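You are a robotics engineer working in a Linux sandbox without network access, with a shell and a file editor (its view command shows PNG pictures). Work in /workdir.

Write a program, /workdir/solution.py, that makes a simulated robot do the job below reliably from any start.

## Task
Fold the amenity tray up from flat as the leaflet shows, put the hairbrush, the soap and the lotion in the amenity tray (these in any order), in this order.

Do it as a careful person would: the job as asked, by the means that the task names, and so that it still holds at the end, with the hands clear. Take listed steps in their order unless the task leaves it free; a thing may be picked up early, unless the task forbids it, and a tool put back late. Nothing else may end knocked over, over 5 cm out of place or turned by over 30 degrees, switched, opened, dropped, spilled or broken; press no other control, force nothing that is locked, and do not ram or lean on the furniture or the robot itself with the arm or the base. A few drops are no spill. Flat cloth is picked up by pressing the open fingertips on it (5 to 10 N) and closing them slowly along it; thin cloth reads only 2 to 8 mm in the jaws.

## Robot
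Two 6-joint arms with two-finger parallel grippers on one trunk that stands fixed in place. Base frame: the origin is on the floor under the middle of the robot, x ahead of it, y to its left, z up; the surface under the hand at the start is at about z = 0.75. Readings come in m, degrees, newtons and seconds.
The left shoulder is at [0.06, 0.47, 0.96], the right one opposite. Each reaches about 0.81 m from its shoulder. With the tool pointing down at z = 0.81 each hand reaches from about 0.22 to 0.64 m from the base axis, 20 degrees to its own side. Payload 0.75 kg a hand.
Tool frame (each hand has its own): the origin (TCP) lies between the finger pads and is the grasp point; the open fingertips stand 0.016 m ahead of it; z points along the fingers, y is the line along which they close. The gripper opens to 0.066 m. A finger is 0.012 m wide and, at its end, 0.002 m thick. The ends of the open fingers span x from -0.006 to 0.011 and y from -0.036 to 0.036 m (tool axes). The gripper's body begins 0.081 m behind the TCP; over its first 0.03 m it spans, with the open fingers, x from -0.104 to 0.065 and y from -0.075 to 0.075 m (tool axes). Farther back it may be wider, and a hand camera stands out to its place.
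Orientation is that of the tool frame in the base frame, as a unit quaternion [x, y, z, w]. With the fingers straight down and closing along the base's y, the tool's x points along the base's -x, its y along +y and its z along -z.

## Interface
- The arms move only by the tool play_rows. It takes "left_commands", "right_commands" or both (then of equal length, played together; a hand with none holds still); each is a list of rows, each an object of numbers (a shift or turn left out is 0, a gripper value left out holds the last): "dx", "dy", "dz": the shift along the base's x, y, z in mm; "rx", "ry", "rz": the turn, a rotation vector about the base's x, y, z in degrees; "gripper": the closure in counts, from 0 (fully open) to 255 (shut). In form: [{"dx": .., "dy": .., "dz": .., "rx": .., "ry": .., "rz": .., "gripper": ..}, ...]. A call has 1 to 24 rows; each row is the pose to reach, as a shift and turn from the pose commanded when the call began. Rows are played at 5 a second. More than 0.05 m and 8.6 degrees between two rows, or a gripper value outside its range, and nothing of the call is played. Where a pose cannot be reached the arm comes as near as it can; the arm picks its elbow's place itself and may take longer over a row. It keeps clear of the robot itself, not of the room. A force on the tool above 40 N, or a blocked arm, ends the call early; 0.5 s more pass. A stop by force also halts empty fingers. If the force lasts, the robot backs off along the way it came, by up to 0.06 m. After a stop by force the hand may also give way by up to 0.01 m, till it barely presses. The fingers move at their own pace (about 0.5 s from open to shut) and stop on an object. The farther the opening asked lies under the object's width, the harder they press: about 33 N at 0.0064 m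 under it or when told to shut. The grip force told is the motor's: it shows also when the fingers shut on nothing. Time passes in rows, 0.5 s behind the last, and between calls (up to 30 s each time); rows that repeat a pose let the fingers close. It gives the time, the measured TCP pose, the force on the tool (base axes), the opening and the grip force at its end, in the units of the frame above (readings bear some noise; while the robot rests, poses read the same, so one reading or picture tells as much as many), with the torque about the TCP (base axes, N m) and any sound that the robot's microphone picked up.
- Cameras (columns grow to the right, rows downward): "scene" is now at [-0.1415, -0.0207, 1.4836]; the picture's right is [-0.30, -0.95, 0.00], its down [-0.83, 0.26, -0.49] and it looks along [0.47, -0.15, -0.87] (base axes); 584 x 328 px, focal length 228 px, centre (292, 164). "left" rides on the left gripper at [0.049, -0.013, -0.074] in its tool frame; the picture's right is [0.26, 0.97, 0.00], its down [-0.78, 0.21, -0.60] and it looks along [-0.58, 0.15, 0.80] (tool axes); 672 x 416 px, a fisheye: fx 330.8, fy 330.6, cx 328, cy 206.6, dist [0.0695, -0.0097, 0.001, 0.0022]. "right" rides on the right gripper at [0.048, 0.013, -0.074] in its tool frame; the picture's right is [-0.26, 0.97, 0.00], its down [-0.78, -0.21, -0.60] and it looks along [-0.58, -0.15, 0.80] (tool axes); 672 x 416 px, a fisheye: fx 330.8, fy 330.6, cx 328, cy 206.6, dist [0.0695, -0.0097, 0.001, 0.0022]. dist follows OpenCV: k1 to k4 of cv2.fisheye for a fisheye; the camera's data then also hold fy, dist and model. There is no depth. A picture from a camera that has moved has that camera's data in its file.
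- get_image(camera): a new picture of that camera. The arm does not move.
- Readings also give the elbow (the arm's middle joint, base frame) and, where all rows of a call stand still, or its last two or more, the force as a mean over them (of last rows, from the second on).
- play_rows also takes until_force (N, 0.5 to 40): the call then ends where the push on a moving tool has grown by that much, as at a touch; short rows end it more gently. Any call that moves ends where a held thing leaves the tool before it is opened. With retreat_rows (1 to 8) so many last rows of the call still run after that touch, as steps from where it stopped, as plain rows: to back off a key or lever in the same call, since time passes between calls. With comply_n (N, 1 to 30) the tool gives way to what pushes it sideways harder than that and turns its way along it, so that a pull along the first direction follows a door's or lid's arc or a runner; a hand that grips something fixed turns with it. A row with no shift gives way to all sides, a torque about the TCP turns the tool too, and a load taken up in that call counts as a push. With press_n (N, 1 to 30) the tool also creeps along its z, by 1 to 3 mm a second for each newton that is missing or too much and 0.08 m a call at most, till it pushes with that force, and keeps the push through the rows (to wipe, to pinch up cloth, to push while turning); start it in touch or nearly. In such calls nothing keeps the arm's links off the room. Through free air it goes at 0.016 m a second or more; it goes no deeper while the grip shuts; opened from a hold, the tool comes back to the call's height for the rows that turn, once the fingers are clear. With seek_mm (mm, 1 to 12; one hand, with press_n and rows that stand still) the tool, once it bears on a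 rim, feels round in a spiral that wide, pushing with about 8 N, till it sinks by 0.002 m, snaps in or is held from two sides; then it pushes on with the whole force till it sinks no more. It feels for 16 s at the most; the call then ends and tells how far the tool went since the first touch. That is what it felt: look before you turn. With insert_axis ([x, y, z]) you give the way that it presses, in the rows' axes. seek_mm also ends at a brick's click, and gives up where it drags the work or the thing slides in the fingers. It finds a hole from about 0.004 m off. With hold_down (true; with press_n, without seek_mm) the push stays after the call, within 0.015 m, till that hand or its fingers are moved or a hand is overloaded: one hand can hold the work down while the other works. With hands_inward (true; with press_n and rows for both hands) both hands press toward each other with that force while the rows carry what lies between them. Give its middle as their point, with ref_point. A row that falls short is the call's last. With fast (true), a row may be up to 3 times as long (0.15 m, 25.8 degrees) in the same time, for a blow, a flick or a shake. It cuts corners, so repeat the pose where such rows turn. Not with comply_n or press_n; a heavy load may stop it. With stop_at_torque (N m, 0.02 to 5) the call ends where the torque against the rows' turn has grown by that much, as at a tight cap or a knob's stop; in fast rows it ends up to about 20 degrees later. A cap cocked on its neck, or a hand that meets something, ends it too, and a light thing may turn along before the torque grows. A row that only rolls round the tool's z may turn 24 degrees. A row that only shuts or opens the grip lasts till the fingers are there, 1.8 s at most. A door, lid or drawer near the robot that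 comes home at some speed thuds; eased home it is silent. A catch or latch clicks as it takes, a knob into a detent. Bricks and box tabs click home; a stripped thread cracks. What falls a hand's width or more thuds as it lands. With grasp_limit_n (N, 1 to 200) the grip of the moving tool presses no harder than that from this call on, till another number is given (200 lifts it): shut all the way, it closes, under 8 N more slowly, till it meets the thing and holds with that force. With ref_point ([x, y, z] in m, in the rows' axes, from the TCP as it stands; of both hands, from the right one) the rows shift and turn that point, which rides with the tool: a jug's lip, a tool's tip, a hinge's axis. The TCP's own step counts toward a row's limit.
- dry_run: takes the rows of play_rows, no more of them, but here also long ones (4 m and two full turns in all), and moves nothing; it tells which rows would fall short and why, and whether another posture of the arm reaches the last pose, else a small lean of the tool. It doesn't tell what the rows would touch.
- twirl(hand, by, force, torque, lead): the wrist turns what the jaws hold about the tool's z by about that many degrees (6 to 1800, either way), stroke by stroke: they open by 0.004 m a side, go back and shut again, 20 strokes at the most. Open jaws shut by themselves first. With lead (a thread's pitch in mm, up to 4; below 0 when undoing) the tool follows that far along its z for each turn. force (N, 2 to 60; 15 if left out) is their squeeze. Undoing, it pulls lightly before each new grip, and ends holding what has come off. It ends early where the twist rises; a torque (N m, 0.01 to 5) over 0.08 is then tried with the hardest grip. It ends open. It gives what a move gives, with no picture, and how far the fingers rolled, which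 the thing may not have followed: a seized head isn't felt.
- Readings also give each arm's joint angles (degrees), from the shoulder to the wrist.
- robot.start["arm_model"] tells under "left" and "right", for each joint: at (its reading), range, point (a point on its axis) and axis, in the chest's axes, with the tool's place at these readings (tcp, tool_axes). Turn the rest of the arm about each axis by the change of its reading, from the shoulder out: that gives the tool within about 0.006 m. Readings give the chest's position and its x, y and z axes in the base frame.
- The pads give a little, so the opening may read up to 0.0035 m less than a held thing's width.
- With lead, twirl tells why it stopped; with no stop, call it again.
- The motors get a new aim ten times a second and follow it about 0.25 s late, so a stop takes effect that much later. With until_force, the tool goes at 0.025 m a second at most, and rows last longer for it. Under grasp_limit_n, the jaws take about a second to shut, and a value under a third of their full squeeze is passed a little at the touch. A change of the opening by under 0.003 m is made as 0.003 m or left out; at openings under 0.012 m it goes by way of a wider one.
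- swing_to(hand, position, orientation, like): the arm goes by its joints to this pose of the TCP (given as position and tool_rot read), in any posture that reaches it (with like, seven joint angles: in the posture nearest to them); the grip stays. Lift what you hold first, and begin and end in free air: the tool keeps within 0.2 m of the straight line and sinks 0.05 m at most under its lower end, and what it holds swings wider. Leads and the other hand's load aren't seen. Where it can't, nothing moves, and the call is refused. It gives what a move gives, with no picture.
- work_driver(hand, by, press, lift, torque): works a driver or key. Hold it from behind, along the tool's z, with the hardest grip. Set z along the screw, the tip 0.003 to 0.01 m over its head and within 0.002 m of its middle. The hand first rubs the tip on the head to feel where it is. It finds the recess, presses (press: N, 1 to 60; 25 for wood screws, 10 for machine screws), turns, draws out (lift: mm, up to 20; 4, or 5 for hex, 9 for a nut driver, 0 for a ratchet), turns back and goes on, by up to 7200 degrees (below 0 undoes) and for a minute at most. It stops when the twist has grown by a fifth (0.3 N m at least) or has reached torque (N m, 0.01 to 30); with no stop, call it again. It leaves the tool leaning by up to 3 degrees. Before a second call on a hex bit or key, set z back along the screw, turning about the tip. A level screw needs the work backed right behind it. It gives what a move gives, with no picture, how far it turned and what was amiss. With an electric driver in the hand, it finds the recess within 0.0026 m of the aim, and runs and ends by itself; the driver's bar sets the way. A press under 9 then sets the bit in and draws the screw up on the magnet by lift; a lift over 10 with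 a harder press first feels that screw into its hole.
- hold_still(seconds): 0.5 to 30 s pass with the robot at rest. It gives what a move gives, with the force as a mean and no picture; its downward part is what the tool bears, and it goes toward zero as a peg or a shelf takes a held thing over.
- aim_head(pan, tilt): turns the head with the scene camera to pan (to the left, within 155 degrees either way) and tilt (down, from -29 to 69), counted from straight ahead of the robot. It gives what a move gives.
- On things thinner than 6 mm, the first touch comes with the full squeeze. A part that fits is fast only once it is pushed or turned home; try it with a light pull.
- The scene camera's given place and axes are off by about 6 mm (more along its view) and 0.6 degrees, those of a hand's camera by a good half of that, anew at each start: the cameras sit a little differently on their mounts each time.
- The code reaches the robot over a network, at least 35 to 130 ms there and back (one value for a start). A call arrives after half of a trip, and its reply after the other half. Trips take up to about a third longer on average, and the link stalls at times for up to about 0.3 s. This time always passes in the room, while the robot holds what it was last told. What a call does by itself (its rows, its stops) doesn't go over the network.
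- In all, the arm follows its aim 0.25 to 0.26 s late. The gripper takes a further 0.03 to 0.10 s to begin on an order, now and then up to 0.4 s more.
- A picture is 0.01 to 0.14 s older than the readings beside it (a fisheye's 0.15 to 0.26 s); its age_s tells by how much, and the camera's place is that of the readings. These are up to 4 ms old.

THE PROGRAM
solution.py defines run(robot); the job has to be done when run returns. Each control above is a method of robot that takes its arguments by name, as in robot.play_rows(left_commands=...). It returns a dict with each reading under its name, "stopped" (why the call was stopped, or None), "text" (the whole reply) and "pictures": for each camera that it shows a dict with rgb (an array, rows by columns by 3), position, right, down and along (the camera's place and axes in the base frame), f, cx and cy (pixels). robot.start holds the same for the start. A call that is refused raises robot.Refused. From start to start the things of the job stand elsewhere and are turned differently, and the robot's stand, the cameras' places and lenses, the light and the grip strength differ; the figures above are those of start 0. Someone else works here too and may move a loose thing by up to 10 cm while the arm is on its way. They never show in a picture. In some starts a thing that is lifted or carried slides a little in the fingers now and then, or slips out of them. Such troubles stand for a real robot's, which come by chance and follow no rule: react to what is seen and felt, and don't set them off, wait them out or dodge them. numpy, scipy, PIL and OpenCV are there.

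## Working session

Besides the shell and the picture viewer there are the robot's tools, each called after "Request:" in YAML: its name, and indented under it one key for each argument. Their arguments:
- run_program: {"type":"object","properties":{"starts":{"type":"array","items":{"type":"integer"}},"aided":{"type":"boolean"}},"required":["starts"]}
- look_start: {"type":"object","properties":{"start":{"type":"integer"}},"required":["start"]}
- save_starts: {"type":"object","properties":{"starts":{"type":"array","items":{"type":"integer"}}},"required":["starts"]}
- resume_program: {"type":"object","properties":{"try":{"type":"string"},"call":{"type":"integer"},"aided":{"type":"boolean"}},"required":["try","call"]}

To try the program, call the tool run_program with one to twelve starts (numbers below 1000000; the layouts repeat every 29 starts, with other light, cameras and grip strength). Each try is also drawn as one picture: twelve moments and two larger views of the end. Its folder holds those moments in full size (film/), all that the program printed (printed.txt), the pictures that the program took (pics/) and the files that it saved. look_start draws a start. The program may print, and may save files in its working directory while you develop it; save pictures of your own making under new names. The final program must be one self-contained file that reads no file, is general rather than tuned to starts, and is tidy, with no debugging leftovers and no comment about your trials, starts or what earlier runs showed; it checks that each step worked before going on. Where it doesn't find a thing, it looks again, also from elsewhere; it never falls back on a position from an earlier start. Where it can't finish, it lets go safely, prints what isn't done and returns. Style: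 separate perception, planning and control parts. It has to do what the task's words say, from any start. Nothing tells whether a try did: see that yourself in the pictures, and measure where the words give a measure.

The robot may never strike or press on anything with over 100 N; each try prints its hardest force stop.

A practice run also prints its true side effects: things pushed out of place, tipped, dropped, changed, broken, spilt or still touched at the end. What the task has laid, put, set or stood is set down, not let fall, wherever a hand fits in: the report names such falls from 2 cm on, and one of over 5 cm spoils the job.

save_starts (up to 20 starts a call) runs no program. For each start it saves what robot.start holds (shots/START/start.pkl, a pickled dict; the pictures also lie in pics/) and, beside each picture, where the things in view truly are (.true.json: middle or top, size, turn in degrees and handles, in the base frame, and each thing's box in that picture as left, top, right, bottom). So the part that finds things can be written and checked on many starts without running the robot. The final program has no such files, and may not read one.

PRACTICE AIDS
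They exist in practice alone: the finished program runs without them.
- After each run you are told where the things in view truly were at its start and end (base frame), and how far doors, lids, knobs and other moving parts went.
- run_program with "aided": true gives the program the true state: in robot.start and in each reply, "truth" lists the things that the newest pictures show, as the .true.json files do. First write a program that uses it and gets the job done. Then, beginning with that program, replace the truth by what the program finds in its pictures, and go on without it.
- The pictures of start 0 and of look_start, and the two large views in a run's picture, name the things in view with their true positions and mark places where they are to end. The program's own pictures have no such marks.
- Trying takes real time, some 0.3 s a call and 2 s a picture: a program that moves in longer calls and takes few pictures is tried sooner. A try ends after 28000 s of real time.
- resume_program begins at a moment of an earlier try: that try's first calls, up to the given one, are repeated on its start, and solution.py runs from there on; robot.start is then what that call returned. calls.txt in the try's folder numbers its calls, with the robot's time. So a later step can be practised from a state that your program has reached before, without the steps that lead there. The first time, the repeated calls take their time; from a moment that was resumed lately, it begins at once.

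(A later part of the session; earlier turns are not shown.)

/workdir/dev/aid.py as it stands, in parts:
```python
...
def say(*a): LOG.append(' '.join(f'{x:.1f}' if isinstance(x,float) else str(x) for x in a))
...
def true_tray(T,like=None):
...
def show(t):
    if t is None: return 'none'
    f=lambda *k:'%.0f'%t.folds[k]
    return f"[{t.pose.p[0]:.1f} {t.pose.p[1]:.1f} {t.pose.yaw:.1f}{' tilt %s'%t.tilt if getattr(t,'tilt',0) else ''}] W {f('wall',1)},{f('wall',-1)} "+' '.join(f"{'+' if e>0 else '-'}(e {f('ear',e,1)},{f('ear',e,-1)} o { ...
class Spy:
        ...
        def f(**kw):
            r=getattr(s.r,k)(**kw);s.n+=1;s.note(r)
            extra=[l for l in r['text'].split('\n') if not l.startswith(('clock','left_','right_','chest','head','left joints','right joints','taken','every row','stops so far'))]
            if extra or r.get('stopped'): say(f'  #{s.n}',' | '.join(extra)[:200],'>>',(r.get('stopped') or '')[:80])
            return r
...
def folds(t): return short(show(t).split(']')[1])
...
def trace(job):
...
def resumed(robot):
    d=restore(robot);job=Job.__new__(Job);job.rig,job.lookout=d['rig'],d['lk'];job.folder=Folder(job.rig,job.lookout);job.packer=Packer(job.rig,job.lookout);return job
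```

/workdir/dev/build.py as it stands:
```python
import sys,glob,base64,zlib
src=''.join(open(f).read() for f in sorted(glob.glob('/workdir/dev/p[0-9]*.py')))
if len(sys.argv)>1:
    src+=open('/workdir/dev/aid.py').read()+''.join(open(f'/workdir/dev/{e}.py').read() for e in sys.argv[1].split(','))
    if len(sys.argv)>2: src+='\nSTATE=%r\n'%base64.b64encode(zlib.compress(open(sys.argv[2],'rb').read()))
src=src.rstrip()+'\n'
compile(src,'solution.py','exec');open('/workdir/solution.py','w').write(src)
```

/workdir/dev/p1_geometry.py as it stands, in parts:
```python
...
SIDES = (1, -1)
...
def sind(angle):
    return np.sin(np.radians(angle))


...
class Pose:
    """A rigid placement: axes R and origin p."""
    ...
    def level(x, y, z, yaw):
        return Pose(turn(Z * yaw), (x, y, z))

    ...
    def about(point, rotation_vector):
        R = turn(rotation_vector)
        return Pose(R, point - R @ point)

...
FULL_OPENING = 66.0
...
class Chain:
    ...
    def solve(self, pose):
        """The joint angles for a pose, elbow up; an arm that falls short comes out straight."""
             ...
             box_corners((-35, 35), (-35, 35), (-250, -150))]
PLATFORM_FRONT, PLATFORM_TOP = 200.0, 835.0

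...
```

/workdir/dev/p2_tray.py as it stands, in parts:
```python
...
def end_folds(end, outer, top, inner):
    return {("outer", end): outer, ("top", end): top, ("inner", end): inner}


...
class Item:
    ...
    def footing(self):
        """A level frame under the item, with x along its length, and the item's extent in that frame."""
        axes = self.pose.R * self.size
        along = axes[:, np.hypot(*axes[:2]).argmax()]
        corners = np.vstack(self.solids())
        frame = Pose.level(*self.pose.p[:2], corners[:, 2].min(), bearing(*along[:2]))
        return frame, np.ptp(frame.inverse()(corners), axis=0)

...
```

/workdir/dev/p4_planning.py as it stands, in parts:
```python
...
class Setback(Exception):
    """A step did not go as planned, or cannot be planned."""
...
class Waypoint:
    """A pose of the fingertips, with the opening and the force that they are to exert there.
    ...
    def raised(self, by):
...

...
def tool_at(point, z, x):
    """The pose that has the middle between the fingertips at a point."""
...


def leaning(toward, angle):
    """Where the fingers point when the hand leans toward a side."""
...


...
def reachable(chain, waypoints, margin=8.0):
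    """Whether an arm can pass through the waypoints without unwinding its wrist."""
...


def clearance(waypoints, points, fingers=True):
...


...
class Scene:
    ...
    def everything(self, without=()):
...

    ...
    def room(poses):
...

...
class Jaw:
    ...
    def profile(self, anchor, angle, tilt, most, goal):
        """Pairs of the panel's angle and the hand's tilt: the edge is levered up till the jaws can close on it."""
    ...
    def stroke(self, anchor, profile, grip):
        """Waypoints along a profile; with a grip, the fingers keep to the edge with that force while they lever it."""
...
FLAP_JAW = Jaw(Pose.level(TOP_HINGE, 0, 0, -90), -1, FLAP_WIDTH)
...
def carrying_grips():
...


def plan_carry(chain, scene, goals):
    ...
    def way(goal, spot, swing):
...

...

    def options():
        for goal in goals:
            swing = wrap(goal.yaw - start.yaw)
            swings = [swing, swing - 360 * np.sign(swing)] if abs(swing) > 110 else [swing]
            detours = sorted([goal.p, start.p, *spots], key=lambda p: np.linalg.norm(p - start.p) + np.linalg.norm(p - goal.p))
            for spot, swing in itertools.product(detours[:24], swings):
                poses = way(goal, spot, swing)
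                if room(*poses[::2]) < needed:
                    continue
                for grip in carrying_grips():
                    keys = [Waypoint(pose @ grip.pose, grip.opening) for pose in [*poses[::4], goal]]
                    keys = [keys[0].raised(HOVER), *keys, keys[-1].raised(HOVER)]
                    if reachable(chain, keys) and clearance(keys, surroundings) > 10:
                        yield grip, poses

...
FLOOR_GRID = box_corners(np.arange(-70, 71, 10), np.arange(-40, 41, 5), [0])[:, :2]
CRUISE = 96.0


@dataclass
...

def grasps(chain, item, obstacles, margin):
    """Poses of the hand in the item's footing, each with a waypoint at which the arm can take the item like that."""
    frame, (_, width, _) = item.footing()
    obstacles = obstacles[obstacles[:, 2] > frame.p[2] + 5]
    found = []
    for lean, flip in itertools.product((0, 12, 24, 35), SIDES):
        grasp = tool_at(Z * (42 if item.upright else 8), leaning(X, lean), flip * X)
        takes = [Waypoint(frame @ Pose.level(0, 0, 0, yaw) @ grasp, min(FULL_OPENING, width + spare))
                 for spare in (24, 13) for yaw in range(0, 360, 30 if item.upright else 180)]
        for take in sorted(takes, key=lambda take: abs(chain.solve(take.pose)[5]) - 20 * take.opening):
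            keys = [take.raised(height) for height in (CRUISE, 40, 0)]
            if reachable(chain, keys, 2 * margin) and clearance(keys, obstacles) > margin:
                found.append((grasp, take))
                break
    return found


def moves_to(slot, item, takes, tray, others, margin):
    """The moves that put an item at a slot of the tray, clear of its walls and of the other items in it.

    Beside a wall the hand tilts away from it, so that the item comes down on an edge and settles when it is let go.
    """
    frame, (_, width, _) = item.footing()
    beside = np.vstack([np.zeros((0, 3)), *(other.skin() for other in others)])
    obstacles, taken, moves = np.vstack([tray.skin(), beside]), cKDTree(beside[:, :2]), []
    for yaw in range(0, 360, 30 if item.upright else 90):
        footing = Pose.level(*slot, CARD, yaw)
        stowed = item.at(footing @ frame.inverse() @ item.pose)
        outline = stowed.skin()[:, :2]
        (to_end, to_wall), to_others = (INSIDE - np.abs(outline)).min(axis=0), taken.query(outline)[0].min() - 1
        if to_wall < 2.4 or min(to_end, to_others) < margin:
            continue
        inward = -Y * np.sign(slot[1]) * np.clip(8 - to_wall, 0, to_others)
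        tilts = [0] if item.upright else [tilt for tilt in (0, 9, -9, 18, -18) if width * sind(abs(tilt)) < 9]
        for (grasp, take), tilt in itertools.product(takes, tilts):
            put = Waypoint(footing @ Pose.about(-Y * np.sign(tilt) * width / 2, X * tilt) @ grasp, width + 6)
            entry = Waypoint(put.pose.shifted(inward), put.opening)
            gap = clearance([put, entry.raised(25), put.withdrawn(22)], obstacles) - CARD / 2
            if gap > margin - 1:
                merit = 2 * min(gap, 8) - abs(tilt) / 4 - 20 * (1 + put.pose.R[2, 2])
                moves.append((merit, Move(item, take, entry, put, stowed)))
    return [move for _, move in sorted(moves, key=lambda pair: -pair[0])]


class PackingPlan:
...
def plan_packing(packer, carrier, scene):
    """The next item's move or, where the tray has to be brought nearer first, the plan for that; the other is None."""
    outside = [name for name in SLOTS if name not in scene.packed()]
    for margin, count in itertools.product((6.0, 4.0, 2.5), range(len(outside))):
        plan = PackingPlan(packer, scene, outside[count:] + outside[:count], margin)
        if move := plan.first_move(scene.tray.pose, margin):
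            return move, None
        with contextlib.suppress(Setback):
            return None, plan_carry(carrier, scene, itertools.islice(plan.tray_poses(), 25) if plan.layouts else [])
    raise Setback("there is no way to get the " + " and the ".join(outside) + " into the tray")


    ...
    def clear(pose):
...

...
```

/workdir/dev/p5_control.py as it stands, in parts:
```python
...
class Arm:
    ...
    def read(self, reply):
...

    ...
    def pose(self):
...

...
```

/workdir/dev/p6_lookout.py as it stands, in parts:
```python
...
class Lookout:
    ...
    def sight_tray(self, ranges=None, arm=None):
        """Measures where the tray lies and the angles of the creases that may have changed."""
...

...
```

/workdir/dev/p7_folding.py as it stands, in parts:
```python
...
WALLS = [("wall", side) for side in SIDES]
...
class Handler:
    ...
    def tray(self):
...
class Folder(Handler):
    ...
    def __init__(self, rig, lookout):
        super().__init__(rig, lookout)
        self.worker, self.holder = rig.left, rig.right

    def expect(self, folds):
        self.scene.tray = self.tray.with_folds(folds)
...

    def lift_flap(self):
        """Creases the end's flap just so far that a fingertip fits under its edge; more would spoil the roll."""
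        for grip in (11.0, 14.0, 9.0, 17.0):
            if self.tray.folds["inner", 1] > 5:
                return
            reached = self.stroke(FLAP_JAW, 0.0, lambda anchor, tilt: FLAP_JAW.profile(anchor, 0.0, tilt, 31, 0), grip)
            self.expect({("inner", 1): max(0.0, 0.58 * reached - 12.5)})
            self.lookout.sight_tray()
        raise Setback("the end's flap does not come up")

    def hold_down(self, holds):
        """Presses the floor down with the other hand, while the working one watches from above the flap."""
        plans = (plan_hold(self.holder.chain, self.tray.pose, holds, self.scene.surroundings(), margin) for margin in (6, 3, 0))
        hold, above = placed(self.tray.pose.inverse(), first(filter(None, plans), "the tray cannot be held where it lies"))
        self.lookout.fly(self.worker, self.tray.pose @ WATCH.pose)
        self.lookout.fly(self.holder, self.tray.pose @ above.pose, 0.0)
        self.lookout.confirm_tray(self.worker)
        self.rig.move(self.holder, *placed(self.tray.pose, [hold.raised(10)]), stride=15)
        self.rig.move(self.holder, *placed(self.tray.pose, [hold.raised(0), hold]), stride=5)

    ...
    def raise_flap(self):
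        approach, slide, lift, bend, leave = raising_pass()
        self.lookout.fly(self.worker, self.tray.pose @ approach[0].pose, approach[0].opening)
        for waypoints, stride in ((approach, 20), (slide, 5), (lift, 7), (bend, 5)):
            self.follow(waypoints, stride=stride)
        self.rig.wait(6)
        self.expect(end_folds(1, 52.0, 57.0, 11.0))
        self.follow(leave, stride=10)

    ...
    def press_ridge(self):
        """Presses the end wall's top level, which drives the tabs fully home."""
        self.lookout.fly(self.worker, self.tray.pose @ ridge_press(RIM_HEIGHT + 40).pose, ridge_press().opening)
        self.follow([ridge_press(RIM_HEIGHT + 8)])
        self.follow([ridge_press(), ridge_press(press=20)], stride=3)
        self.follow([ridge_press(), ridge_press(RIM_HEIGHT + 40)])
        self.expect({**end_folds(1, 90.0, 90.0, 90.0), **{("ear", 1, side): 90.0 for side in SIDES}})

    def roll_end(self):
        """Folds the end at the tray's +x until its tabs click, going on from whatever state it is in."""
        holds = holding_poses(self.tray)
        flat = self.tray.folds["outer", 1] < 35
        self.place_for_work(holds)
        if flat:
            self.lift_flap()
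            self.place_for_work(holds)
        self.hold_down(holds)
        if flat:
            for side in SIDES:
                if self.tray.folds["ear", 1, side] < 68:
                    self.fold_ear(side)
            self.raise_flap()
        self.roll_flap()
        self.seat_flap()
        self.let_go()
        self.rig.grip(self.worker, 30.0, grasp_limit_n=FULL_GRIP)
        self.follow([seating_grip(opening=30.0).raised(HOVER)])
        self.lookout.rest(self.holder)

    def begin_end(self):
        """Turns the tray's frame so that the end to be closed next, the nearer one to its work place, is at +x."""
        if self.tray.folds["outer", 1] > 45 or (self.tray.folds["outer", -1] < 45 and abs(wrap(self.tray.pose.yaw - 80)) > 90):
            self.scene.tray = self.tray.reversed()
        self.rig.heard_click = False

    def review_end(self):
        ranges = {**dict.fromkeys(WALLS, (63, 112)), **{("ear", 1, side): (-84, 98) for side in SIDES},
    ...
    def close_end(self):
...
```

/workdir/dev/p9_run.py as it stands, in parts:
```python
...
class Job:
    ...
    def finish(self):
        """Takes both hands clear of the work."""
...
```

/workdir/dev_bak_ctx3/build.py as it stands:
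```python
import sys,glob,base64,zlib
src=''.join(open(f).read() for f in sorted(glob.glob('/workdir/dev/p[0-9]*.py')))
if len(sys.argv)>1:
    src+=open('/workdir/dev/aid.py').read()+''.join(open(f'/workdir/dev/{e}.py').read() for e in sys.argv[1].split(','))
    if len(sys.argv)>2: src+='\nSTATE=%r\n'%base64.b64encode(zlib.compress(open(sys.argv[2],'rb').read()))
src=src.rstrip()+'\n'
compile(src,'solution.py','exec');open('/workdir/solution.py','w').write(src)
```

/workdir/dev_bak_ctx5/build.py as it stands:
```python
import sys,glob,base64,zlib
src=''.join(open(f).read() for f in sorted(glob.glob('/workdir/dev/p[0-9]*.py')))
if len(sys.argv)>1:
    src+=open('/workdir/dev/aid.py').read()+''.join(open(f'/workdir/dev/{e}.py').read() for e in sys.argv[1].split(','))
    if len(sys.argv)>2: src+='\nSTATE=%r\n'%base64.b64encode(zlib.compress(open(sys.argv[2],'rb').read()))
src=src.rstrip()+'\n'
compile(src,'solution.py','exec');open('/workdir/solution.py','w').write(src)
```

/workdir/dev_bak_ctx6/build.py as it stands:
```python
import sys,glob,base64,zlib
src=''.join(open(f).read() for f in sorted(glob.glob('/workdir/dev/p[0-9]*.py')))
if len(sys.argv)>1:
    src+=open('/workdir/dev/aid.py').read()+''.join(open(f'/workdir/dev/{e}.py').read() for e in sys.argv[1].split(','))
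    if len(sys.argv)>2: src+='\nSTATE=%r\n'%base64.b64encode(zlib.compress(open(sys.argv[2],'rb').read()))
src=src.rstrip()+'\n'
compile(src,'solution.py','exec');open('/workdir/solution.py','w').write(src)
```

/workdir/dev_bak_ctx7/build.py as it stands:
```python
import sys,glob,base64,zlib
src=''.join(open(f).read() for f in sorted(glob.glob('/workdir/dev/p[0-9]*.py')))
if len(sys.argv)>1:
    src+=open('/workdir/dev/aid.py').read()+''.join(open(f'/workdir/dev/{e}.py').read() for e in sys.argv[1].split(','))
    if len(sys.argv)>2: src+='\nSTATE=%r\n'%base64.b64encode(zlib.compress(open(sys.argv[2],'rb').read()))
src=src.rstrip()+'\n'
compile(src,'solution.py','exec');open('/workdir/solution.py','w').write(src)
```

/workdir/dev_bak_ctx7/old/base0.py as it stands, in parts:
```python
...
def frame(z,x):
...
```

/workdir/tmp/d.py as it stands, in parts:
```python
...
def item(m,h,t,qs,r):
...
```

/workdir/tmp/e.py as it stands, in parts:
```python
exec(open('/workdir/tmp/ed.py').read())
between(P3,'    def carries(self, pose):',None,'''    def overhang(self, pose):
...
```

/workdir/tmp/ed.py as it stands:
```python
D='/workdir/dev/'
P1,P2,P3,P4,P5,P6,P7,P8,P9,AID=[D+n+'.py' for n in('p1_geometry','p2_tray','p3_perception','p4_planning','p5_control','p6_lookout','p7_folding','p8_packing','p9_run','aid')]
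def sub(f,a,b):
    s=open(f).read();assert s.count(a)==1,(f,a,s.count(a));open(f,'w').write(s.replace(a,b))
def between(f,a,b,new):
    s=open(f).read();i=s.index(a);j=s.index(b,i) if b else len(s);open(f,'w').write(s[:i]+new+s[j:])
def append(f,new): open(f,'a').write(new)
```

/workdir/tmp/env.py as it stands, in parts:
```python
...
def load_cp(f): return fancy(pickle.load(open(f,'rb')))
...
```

```bash
cd /workdir; cp -r dev dev_bak_ctx8; cat > tmp/e_.py <<'E'
exec(open('/workdir/tmp/ed.py').read())
sub(P1,'PLATFORM_FRONT, PLATFORM_TOP = 200.0, 835.0','PLATFORM_FRONT, PLATFORM_TOP = 188.0, 835.0')
between(P4,'def grasps(chain','def moves_to(','''def grasps(chain, item, obstacles, margin):
    """Poses of the hand in the item's footing, each with a waypoint at which the arm can take the item like that.

    The hand tilts toward a finger only where it has no room otherwise.
    """
    frame, (_, width, _) = item.footing()
    obstacles = obstacles[obstacles[:, 2] > frame.p[2] + 5]
    for tilts in ([0], [8, -8], [15, -15]):
        found = []
        for tilt, lean, flip in itertools.product(tilts, (0, 12, 24, 35), SIDES):
            height = 42 if item.upright else 8 + width / 2 * sind(abs(tilt))
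            grasp = Pose.about(Z * height, X * tilt) @ tool_at(Z * height, leaning(X, lean), flip * X)
            takes = [Waypoint(frame @ Pose.level(0, 0, 0, yaw) @ grasp, min(FULL_OPENING, width + spare))
                     for spare in (24, 13) for yaw in range(0, 360, 30 if item.upright else 180)]
            for take in sorted(takes, key=lambda take: abs(chain.solve(take.pose)[5]) - 20 * take.opening):
                keys = [take.raised(lift) for lift in (CRUISE, 40, 0)]
                if reachable(chain, keys, 2 * margin) and clearance(keys, obstacles) > margin:
                    found.append((grasp, take))
                    break
        if found or item.upright or margin > TIGHT_MARGIN:
            break
    return found


''')
sub(P4,'CRUISE = 96.0\n','CRUISE = 96.0\nTIGHT_MARGIN = 4.0\n')
sub(P4,'itertools.product((6.0, 4.0, 2.5), range(len(outside)))','itertools.product((6.0, TIGHT_MARGIN, 2.5), range(len(outside)))')
between(P4,'            for spot, swing in itertools.product(detours[:24], swings):','                for grip in carrying_grips():','''            ways = [way(goal, spot, swing) for spot, swing in itertools.product(detours[:24], swings)]
            ample = min(24.0, room(start, goal) - 2)
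            for gap, poses in sorted(((room(*poses[::2]), poses) for poses in ways), key=lambda pair: pair[0] < ample):
                if gap < needed:
                    continue
''')
between(P7,'    def lift_flap(self):','    def hold_down(','''    def lift_flap(self):
        """Creases the end's flap just so far that a fingertip fits under its edge; more would spoil the roll."""
        for grip in (11.0, 14.0, 9.0, 17.0):
            felt = self.stroke(FLAP_JAW, 0.0, lambda anchor, tilt: FLAP_JAW.profile(anchor, 0.0, tilt, 31, 0), grip) > 30
            self.expect({("inner", 1): 9.0})
            self.lookout.sight_tray(None if felt else {("inner", 1): (0, 40)})
            self.flap_lifted = self.tray.folds["inner", 1] > 1.5
            if self.flap_lifted:
                return
        raise Setback("the end's flap does not come up")

''')
sub(P7,'''        self.worker, self.holder = rig.left, rig.right
''','''        self.worker, self.holder = rig.left, rig.right
        self.flap_lifted = False
''')
sub(P7,'''        if flat:
            self.lift_flap()
''','''        if flat and not self.flap_lifted and self.tray.folds["top", 1] + self.tray.folds["inner", 1] < 7:
            self.lift_flap()
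''')
sub(P7,'''        for waypoints, stride in ((approach, 20), (slide, 5), (lift, 7), (bend, 5)):''','''        self.flap_lifted = False
        for waypoints, stride in ((approach, 20), (slide, 5), (lift, 7), (bend, 5)):''')
sub(P7,'''        self.rig.heard_click = False

    def review_end''','''        self.rig.heard_click = self.flap_lifted = False

    def review_end''')
E
python3 tmp/e_.py; cat > dev/e5.py <<'E'
def experiment(robot):
    job=resumed(robot);trace(job);lk=job.lookout;rig=job.rig;f=job.folder
    f.begin_end()
    try:
        f.lift_flap();f.lift_flap();job.close_end();say('END1');job.close_end();say('FOLDED')
    finally: job.finish();say('FINAL',show(true_tray(TRUTH)))
E
python3 dev/build.py e5 runs/083_start75/cp314.pkl; cat > tmp/p85.py <<'E'
exec(open('/workdir/tmp/env.py').read())
cp=load_cp('/workdir/runs/083_start85/cp900.pkl')
rig,lk=cp['rig'],cp['lk'];sc=lk.scene
F=sc.bench.fixed;plat=F[:,0]==200;
for front in (188,200,210):
    F[plat,0]=front
    for margin in (6,4,2.5):
        g=grasps(rig.right.chain,sc.items['soap'],sc.everything(['soap']),margin);print(front,margin,len(g),[t.pose.R[:,2].round(2)*10 for _,t in g[:2]])
    t0=time.time();LOG.clear();plan_packing(rig.right.chain,rig.left.chain,sc);print(LOG,time.time()-t0)
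E
python3 tmp/p85.py
```

```text
188 6 1 [array([-0.6, -2. , -9.8])]
188 4 3 [array([  0.,   0., -10.]), array([  0.,   0., -10.])]
188 2.5 4 [array([  0.,   0., -10.]), array([  0.,   0., -10.])]
['plan carry to [340. -12.] 72.5'] 1.453583002090454
200 6 0 []
200 4 3 [array([-1.9, -1.6, -9.7]), array([-1.9, -1.6, -9.7])]
200 2.5 3 [array([-1.9, -1.6, -9.7]), array([-1.9, -1.6, -9.7])]
['plan carry to [340. -12.] 72.5'] 2.2864420413970947
210 6 0 []
210 4 1 [array([-3.4, -3.3, -8.8])]
210 2.5 3 [array([-3. , -1.3, -9.4]), array([-3. , -1.3, -9.4])]
['plan carry to [340. -12.] 84.5'] 2.208019256591797
```

Request:
resume_program:
  try: "083_start75"
  call: 314
  aided: true

```text
start 75: the program ran to its end; ended at 1217 s after 209 calls; force stops 0; side effects: none; picture: runs/085_start75/film.png
truly, at the start (base frame, m): amenity tray middle [0.396, 0.113, 0.751], turned 65.0 degrees; hairbrush middle [0.315, -0.233, 0.768], turned -72.0 degrees; amenity tray inside top [0.393, 0.114, 0.753], turned 65.0 degrees; soap middle [0.382, -0.169, 0.769], turned -72.0 degrees; lotion middle [0.41, -0.254, 0.795], turned -72.0 degrees; toiletries board middle [0.361, -0.218, 0.754], turned -72.0 degrees; amenity tray left inner wall middle [0.32, -0.047, 0.751], turned to -0.0 degrees (shut 90.0, open 0.0); amenity tray left wall top middle [0.332, -0.023, 0.751], turned to -0.0 degrees (shut 90.0, open 0.0); amenity tray back wall middle [0.321, 0.148, 0.751], turned to -0.0 degrees (shut 90.0, open 0.0); amenity tray left front ear middle [0.418, -0.032, 0.751], turned to -0.0 degrees (shut 90.0, open 0.0); amenity tray left outer wall middle [0.344, 0.002, 0.751], turned to 0.0 degrees (shut 90.0, open 0.0); amenity tray left back ear middle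 [0.271, 0.039, 0.751], turned to 0.0 degrees (shut 90.0, open 0.0); amenity tray front wall middle [0.471, 0.077, 0.751], turned to -0.0 degrees (shut 90.0, open 0.0); amenity tray right back ear middle [0.374, 0.257, 0.751], turned to -0.0 degrees (shut 90.0, open 0.0); amenity tray right outer wall middle [0.449, 0.223, 0.751], turned to 0.0 degrees (shut 90.0, open 0.0); folding leaflet middle [0.583, -0.287, 0.883], turned -93.0 degrees
truly, at the end (base frame, m): amenity tray middle [0.399, 0.116, 0.751], turned -105.0 degrees; hairbrush middle [0.315, -0.233, 0.768], turned -72.0 degrees; amenity tray inside top [0.402, 0.115, 0.753], turned -105.0 degrees; soap middle [0.382, -0.169, 0.769], turned -72.0 degrees; lotion middle [0.41, -0.254, 0.795], turned -72.0 degrees; surface spray bottle trigger middle [0.52, -0.595, 0.93], turned to -0.0 degrees (shut 0.0, open 20.0); teaspoon middle [0.285, -0.61, 0.757], turned -82.0 degrees; surface spray bottle middle [0.55, -0.59, 0.862], turned 10.0 degrees; amenity tray left wall top middle [0.424, 0.208, 0.8], turned to 90.4 degrees (shut 90.0, open 0.0); toiletries board middle [0.361, -0.218, 0.754], turned -72.0 degrees; sponge middle [0.375, -0.73, 0.766]; coaster middle [0.285, -0.745, 0.753], turned -90.0 degrees; amenity tray left outer wall middle [0.425, 0.211, 0.776], turned to 89.4 degrees (shut 90.0, open 0.0); amenity tray left inner wall middle [0.423, 0.204, 0.776], turned to 88.8 degrees (shut 90.0, open 0.0); folding leaflet middle [0.583, -0.287, 0.883], turned -93.0 degrees; right desk drawer middle [0.416, -0.439, 0.628], slid to 0.0 (shut 0.0, open 0.36)
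truly, parts that move: amenity tray left inner wall turns from 90 (shut) to 0 (open) degrees: -0 at the start, -0 to 105.9 on the way, 88.8 at the end; amenity tray left wall top turns from 90 (shut) to 0 (open) degrees: -0 at the start, -0 to 98.8 on the way, 90.4 at the end; amenity tray back wall turns from 90 (shut) to 0 (open) degrees: -0 at the start, -0 to 89.3 on the way, 89.3 at the end; amenity tray left front ear turns from 90 (shut) to 0 (open) degrees: -0 at the start, -34.6 to 136.4 on the way, 89.5 at the end; amenity tray left outer wall turns from 90 (shut) to 0 (open) degrees: 0 at the start, -0.2 to 90.5 on the way, 89.4 at the end; amenity tray left back ear turns from 90 (shut) to 0 (open) degrees: 0 at the start, -14.5 to 143.9 on the way, 89.5 at the end; amenity tray front wall turns from 90 (shut) to 0 (open) degrees: -0 at the start, -0 to 93.2 on the way, 89.3 at the end; amenity tray right back ear turns from 90 (shut) to 0 (open) degrees: -0 at the start, -21.6 to 141.5 on the way, 89.5 at the end
```

```bash
cd /workdir; cat runs/085_start75/log.txt | cut -c1-190 | head -40
```

```text
#325 stroke at [146.3   0. ] 0.0 from 0.0 to 0.0
#334 sight 0.000 0.000 err [ 0.4 -1.3] -0.1 T [363.3 137.8 65.4] W 89,93 +(e -14,-35 o -0,0,7) -(e -14,-35 o 0,-0,nan) |  W 87,96 +(e -21,-33 o 0,0,4) -(e 0,-33 o 0,0,0)
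#345 stroke at [146.3   0. ] 0.0 from 0.0 to 37.1
#351 sight 0.000 0.000 err [-0.3 -1.4] -0.2 T [358.5 131.2 64.9] W 89,93 +(e -14,-35 o -0,0,nan) -(e -14,-35 o 0,-0,-0) |  W 87,96 +(e -21,-33 o 0,0,9) -(e 0,-33 o 0,0,0)
hold_down []  #358 tip 127,60,98 e 2,3,-1 F 0,-2,-0 w 65.9/66 G 0  W 89,93 +(e -14,nan o 0,0,15) slid 1,-3 
  holder [-37.8  -2.4   2. ] lean 30 F [-2.3 -5.8 16.9]
fold_ear [1]  #369 tip 92,29,99 e -1,0,-0 F -0,-1,-1 w 25.0/25 G 0  W 87,93 +(e 84,-35 o 0,0,nan) slid 0,3 
fold_ear [-1]  #381 tip 95,-29,98 e 2,-1,-1 F -0,0,-1 w 25.0/25 G 0  W 87,87 +(e 84,86 o 0,0,nan) slid 4,1 
raise_flap []  #388 tip 181,-1,126 e -0,-1,-0 F 2,0,-1 w 49.9/50 G 0  W 86,87 +(e nan,86 o 52,46,17) slid 4,1 
roll_flap []  #394 tip 99,-2,16 e 4,-2,4 F 2,5,8 w 8.6/0 G 20  W 86,87 +(e 90,90 o 90,72,109) slid 4,1 
  #399 heard: click, click >> 
seat_flap []  #399 tip 99,-3,14 e 4,-3,2 F 1,-5,-1 w 9.0/0 G 6  W 88,88 +(e 90,90 o 90,80,101) slid 4,1 
press_ridge []  #409 tip 94,1,91 e 1,1,-1 F -1,-1,-2 w 56.2/56 G 0  W 88,88 +(e 90,90 o 89,89,90) slid 4,2 
#419 sight 0.005 0.003 0.000 err [ 1.  -4.3] -0.8 T [355.7 134.1 66.3] W 88,88 +(e 90,nan o 89,89,90) -(e -14,-34 o 0,-0,-0) |  W 87,96 +(e 90,90 o 91,90,90) -(e 0,-33 o 0,0,0)
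END1
#428 carried tray
#438 sight 0.000 0.012 err [-1.1 -0.7] -0.1 T [394.7 123.5 73.0] W 89,88 +(e -34,-14 o 0,-0,-0) -(e nan,90 o 89,89,90) |  W 88,89 +(e -33,0 o 0,0,0) -(e 90,90 o 90,90,90)
#449 stroke at [146.3   0. ] 0.0 from 0.0 to 38.1
#455 sight 0.020 0.017 err [-2.  -0.5] -0.4 T [395.0 112.9 74.2] W 89,88 +(e -34,-14 o -0,0,9) -(e nan,90 o 89,89,90) |  W 88,89 +(e -33,0 o 0,0,9) -(e 90,90 o 90,90,90)
hold_down []  #462 tip 127,59,99 e 1,-1,0 F -0,-2,-2 w 65.9/66 G 0  W 89,88 +(e -34,-14 o 0,0,9) slid 3,0 
  holder [-18.6  20.    1.2] lean 35 F [ 0.4 -1.9 16. ]
fold_ear [1]  #473 tip 93,27,99 e 1,-1,-1 F -0,-1,-2 w 25.0/25 G 0  W 88,88 +(e 81,-14 o 0,0,9) slid 3,0 
fold_ear [-1]  #484 tip 95,-30,99 e 3,-2,0 F -0,-1,-1 w 25.0/25 G 0  W 88,88 +(e 81,86 o 0,0,9) slid 3,1 
raise_flap []  #491 tip 181,-2,126 e -0,-2,-0 F 0,-0,-2 w 49.9/50 G 0  W 88,88 +(e 85,86 o 51,53,12) slid 3,1 
roll_flap []  #497 tip 98,-3,16 e 3,-3,4 F 2,3,4 w 8.6/0 G 15  W 88,88 +(e 90,90 o 90,75,106) slid 3,1 
  #502 heard: click, click >> 
seat_flap []  #502 tip 98,-3,14 e 3,-3,2 F 0,-5,-0 w 9.0/0 G 7  W 89,89 +(e 90,90 o 90,80,101) slid 3,1 
press_ridge []  #512 tip 95,-1,92 e 2,-1,0 F 0,-1,-2 w 56.2/56 G 0  W 89,89 +(e 90,90 o 89,90,89) slid 3,1 
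#522 sight 0.000 0.011 0.000 err [-0.7  0.4] -0.4 T [394.7 113.8 74.3] W 89,89 +(e 90,90 o 89,90,89) -(e nan,90 o 89,89,90) |  W 88,89 +(e 90,90 o 89,90,90) -(e 90,90 o 90,90,90)
FOLDED
FINAL [399.0 116.0 -105.0] W nan,nan +(e nan,nan o nan,nan,nan) -(e nan,90 o 89,90,89)
calls 523 real 665.4
```

```bash
cd /workdir; cat > tmp/e_.py <<'E'
exec(open('/workdir/tmp/ed.py').read())
sub(P7,'''self.expect({**end_folds(1, 90.0, 90.0, 90.0), **{("ear", 1, side): 90.0 for side in SIDES}})''','''self.expect({**end_folds(1, 90.0, 90.0, 90.0), **dict.fromkeys(WALLS, 89.0),
                     **{("ear", 1, side): 90.0 for side in SIDES}})''')
E
python3 tmp/e_.py; python3 dev/build.py e1
```

```text
(no output)
```

Request:
run_program:
  starts: [89,93,96,98,104,105,109,110,111,113,114,115]
  aided: true

```text
start 89: the program ran to its end; ended at 1407 s after 640 calls; force stops 0; side effects: none; picture: runs/086_start89/film.png
truly, at the start (base frame, m): amenity tray middle [0.399, 0.109, 0.751], turned -56.0 degrees; hairbrush middle [0.379, -0.281, 0.768], turned 90.0 degrees; amenity tray inside top [0.402, 0.112, 0.753], turned -56.0 degrees; soap middle [0.296, -0.32, 0.769], turned 90.0 degrees; lotion middle [0.296, -0.23, 0.795], turned 90.0 degrees; folding leaflet middle [0.545, -0.34, 0.883], turned -90.0 degrees; amenity tray front wall middle [0.33, 0.063, 0.751], turned to -0.0 degrees (shut 90.0, open 0.0); amenity tray left front ear middle [0.264, 0.165, 0.751], turned to -0.0 degrees (shut 90.0, open 0.0); amenity tray left outer wall middle [0.331, 0.211, 0.751], turned to 0.0 degrees (shut 90.0, open 0.0); amenity tray left wall top middle [0.316, 0.234, 0.751], turned to -0.0 degrees (shut 90.0, open 0.0); amenity tray back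 wall middle [0.468, 0.155, 0.751], turned to -0.0 degrees (shut 90.0, open 0.0); amenity tray right front ear middle [0.398, -0.036, 0.751], turned to 0.0 degrees (shut 90.0, open 0.0); amenity tray left inner wall middle [0.301, 0.257, 0.751], turned to -0.0 degrees (shut 90.0, open 0.0); amenity tray right outer wall middle [0.467, 0.007, 0.751], turned to 0.0 degrees (shut 90.0, open 0.0); amenity tray left back ear middle [0.401, 0.255, 0.751], turned to 0.0 degrees (shut 90.0, open 0.0); amenity tray right wall top middle [0.482, -0.016, 0.751], turned to -0.0 degrees (shut 90.0, open 0.0)
truly, at the end (base frame, m): amenity tray middle [0.336, -0.01, 0.751], turned 66.0 degrees; hairbrush middle [0.306, -0.009, 0.763], turned -113.0 degrees; amenity tray inside top [0.332, -0.009, 0.753], turned 66.0 degrees; soap middle [0.376, 0.012, 0.764], turned -25.0 degrees; lotion middle [0.338, -0.055, 0.79], turned 96.0 degrees; surface spray bottle trigger middle [0.47, -0.645, 0.93], turned to -0.0 degrees (shut 0.0, open 20.0); toiletries board middle [0.331, -0.281, 0.754], turned 90.0 degrees; teaspoon middle [0.235, -0.66, 0.757], turned -82.0 degrees; surface spray bottle middle [0.5, -0.64, 0.862], turned 10.0 degrees; folding leaflet middle [0.545, -0.34, 0.883], turned -90.0 degrees; sponge middle [0.325, -0.78, 0.766]; right desk drawer middle [0.366, -0.489, 0.628], slid to 0.0 (shut 0.0, open 0.36); coaster middle [0.235, -0.795, 0.753], turned -90.0 degrees; amenity tray left wall top middle [0.298, -0.098, 0.799], turned to 91.8 degrees (shut 90.0, open 0.0); amenity tray left outer wall middle [0.296, -0.101, 0.776], turned to 89.4 degrees (shut 90.0, open 0.0)
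truly, parts that move: amenity tray front wall turns from 90 (shut) to 0 (open) degrees: -0 at the start, -0 to 152.5 on the way, 89.4 at the end; amenity tray left front ear turns from 90 (shut) to 0 (open) degrees: -0 at the start, -51.6 to 136.9 on the way, 89.5 at the end; amenity tray left outer wall turns from 90 (shut) to 0 (open) degrees: 0 at the start, -0.1 to 90.5 on the way, 89.4 at the end; amenity tray left wall top turns from 90 (shut) to 0 (open) degrees: -0 at the start, -0 to 98.5 on the way, 91.8 at the end; amenity tray back wall turns from 90 (shut) to 0 (open) degrees: -0 at the start, -0 to 144.8 on the way, 90.1 at the end; amenity tray right front ear turns from 90 (shut) to 0 (open) degrees: 0 at the start, -51.6 to 145.4 on the way, 89.5 at the end; amenity tray left inner wall turns from 90 (shut) to 0 (open) degrees: -0 at the start, -0 to 110 on the way, 87.4 at the end; amenity tray right outer wall turns from 90 (shut) to 0 (open) degrees: 0 at the start, -0.1 to 90.5 on the way, 89.4 at the end

start 93: the program ran to its end; ended at 1438 s after 652 calls; force stops 1, the hardest at 40 N; side effects: none; picture: runs/086_start93/film.png
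truly, at the start (base frame, m): amenity tray middle [0.439, 0.111, 0.751], turned -41.0 degrees; hairbrush middle [0.266, -0.348, 0.768], turned -84.0 degrees; amenity tray inside top [0.442, 0.114, 0.753], turned -41.0 degrees; soap middle [0.344, -0.299, 0.769], turned -84.0 degrees; lotion middle [0.354, -0.389, 0.795], turned -84.0 degrees; folding leaflet middle [0.54, -0.294, 0.883], turned -90.0 degrees; surface spray bottle trigger middle [0.52, -0.595, 0.93], turned to -0.0 degrees (shut 0.0, open 20.0); toiletries board middle [0.314, -0.343, 0.754], turned -84.0 degrees; surface spray bottle middle [0.55, -0.59, 0.862], turned 10.0 degrees; amenity tray left front ear middle [0.294, 0.128, 0.751], turned to -0.0 degrees (shut 90.0, open 0.0); amenity tray front wall middle [0.385, 0.048, 0.751], turned to -0.0 degrees (shut 90.0, open 0.0); amenity tray left outer wall middle [0.346, 0.191, 0.751], turned to 0.0 degrees (shut 90.0, open 0.0); amenity tray left wall top middle [0.326, 0.209, 0.751], turned to -0.0 degrees (shut 90.0, open 0.0); amenity tray left inner wall middle [0.305, 0.226, 0.751], turned to -0.0 degrees (shut 90.0, open 0.0); amenity tray right front ear middle [0.477, -0.03, 0.751], turned to 0.0 degrees (shut 90.0, open 0.0); right desk drawer middle [0.416, -0.439, 0.628], slid to 0.0 (shut 0.0, open 0.36)
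truly, at the end (base frame, m): amenity tray middle [0.33, -0.01, 0.751], turned 72.0 degrees; hairbrush middle [0.298, -0.011, 0.763], turned 72.0 degrees; amenity tray inside top [0.326, -0.009, 0.753], turned 72.0 degrees; soap middle [0.362, 0.017, 0.764], turned 162.0 degrees; lotion middle [0.335, -0.05, 0.79], turned 136.0 degrees; surface spray bottle trigger middle [0.52, -0.595, 0.93], turned to -0.0 degrees (shut 0.0, open 20.0); toiletries board middle [0.314, -0.343, 0.754], turned -84.0 degrees; teaspoon middle [0.285, -0.61, 0.757], turned -82.0 degrees; surface spray bottle middle [0.55, -0.59, 0.862], turned 10.0 degrees; folding leaflet middle [0.54, -0.294, 0.883], turned -90.0 degrees; sponge middle [0.375, -0.73, 0.766]; coaster middle [0.285, -0.745, 0.753], turned -90.0 degrees; right desk drawer middle [0.416, -0.439, 0.628], slid to 0.0 (shut 0.0, open 0.36); amenity tray left wall top middle [0.3, -0.1, 0.799], turned to 91.1 degrees (shut 90.0, open 0.0); amenity tray left outer wall middle [0.299, -0.103, 0.776], turned to 89.4 degrees (shut 90.0, open 0.0)
truly, parts that move: surface spray bottle trigger turns from 0 (shut) to 20 (open) degrees: -0 at the start, -0 to -0 on the way, -0 at the end; amenity tray left front ear turns from 90 (shut) to 0 (open) degrees: -0 at the start, -45.7 to 138.5 on the way, 89.5 at the end; amenity tray front wall turns from 90 (shut) to 0 (open) degrees: -0 at the start, -0 to 150.8 on the way, 89.4 at the end; amenity tray left outer wall turns from 90 (shut) to 0 (open) degrees: 0 at the start, -0.1 to 90.5 on the way, 89.4 at the end; amenity tray left wall top turns from 90 (shut) to 0 (open) degrees: -0 at the start, -0 to 99 on the way, 91.1 at the end; amenity tray left inner wall turns from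 90 (shut) to 0 (open) degrees: -0 at the start, -0 to 108.7 on the way, 88 at the end; amenity tray right front ear turns from 90 (shut) to 0 (open) degrees: 0 at the start, -45.7 to 146.2 on the way, 89.5 at the end; right desk drawer slides from 0 (shut) to 360 (open) mm: 0 at the start, 0 to 0 on the way, 0 at the end

start 96: the program ran to its end; ended at 1478 s after 677 calls; force stops 1, the hardest at 40 N; side effects: none; picture: runs/086_start96/film.png
truly, at the start (base frame, m): amenity tray middle [0.525, 0.177, 0.751], turned -84.0 degrees; hairbrush middle [0.46, -0.149, 0.768], turned 171.0 degrees; amenity tray inside top [0.529, 0.177, 0.753], turned -84.0 degrees; soap middle [0.486, -0.237, 0.769], turned 171.0 degrees; lotion middle [0.397, -0.223, 0.795], turned 171.0 degrees; amenity tray front wall middle [0.442, 0.168, 0.751], turned to -0.0 degrees (shut 90.0, open 0.0); amenity tray right front ear middle [0.456, 0.048, 0.751], turned to 0.0 degrees (shut 90.0, open 0.0); amenity tray left front ear middle [0.431, 0.288, 0.751], turned to -0.0 degrees (shut 90.0, open 0.0); amenity tray right outer wall middle [0.538, 0.055, 0.751], turned to 0.0 degrees (shut 90.0, open 0.0); amenity tray right wall top middle [0.54, 0.028, 0.751], turned to -0.0 degrees (shut 90.0, open 0.0); amenity tray right inner wall middle [0.543, 0.001, 0.751], turned to -0.0 degrees (shut 90.0, open 0.0); amenity tray left outer wall middle [0.512, 0.299, 0.751], turned to 0.0 degrees (shut 90.0, open 0.0); toiletries board middle [0.452, -0.196, 0.754], turned 171.0 degrees; amenity tray left wall top middle [0.509, 0.326, 0.751], turned to -0.0 degrees (shut 90.0, open 0.0); amenity tray back wall middle [0.608, 0.185, 0.751], turned to -0.0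 degrees (shut 90.0, open 0.0); amenity tray left inner wall middle [0.507, 0.353, 0.751], turned to -0.0 degrees (shut 90.0, open 0.0)
truly, at the end (base frame, m): amenity tray middle [0.407, 0.012, 0.751], turned 85.0 degrees; hairbrush middle [0.376, 0.005, 0.763], turned -95.0 degrees; amenity tray inside top [0.403, 0.012, 0.753], turned 85.0 degrees; soap middle [0.431, 0.043, 0.764], turned -5.0 degrees; lotion middle [0.422, -0.031, 0.79], turned 46.0 degrees; teaspoon middle [0.385, -0.56, 0.757], turned -82.0 degrees; coaster middle [0.385, -0.695, 0.753], turned -90.0 degrees; surface spray bottle trigger middle [0.62, -0.545, 0.93], turned to -0.0 degrees (shut 0.0, open 20.0); sponge middle [0.475, -0.68, 0.766]; toiletries board middle [0.452, -0.196, 0.754], turned 171.0 degrees; surface spray bottle middle [0.65, -0.54, 0.862], turned 10.0 degrees
truly, parts that move: amenity tray front wall turns from 90 (shut) to 0 (open) degrees: -0 at the start, -0 to 147.3 on the way, 89.4 at the end; amenity tray right front ear turns from 90 (shut) to 0 (open) degrees: 0 at the start, -25.7 to 142.2 on the way, 89.5 at the end; amenity tray left front ear turns from 90 (shut) to 0 (open) degrees: -0 at the start, -25.7 to 139.8 on the way, 89.5 at the end; amenity tray right outer wall turns from 90 (shut) to 0 (open) degrees: 0 at the start, -0.1 to 90.5 on the way, 89.4 at the end; amenity tray right wall top turns from 90 (shut) to 0 (open) degrees: -0 at the start, -0 to 99.7 on the way, 91.4 at the end; amenity tray right inner wall turns from 90 (shut) to 0 (open) degrees: -0 at the start, -0 to 108.3 on the way, 87.7 at the end; amenity tray left outer wall turns from 90 (shut) to 0 (open) degrees: 0 at the start, -0.1 to 90.5 on the way, 89.4 at the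 end; amenity tray left wall top turns from 90 (shut) to 0 (open) degrees: -0 at the start, -0 to 99 on the way, 90.9 at the end

start 98: the program ran to its end; ended at 1775 s after 789 calls; force stops 1, the hardest at 40 N; side effects: none; picture: runs/086_start98/film.png
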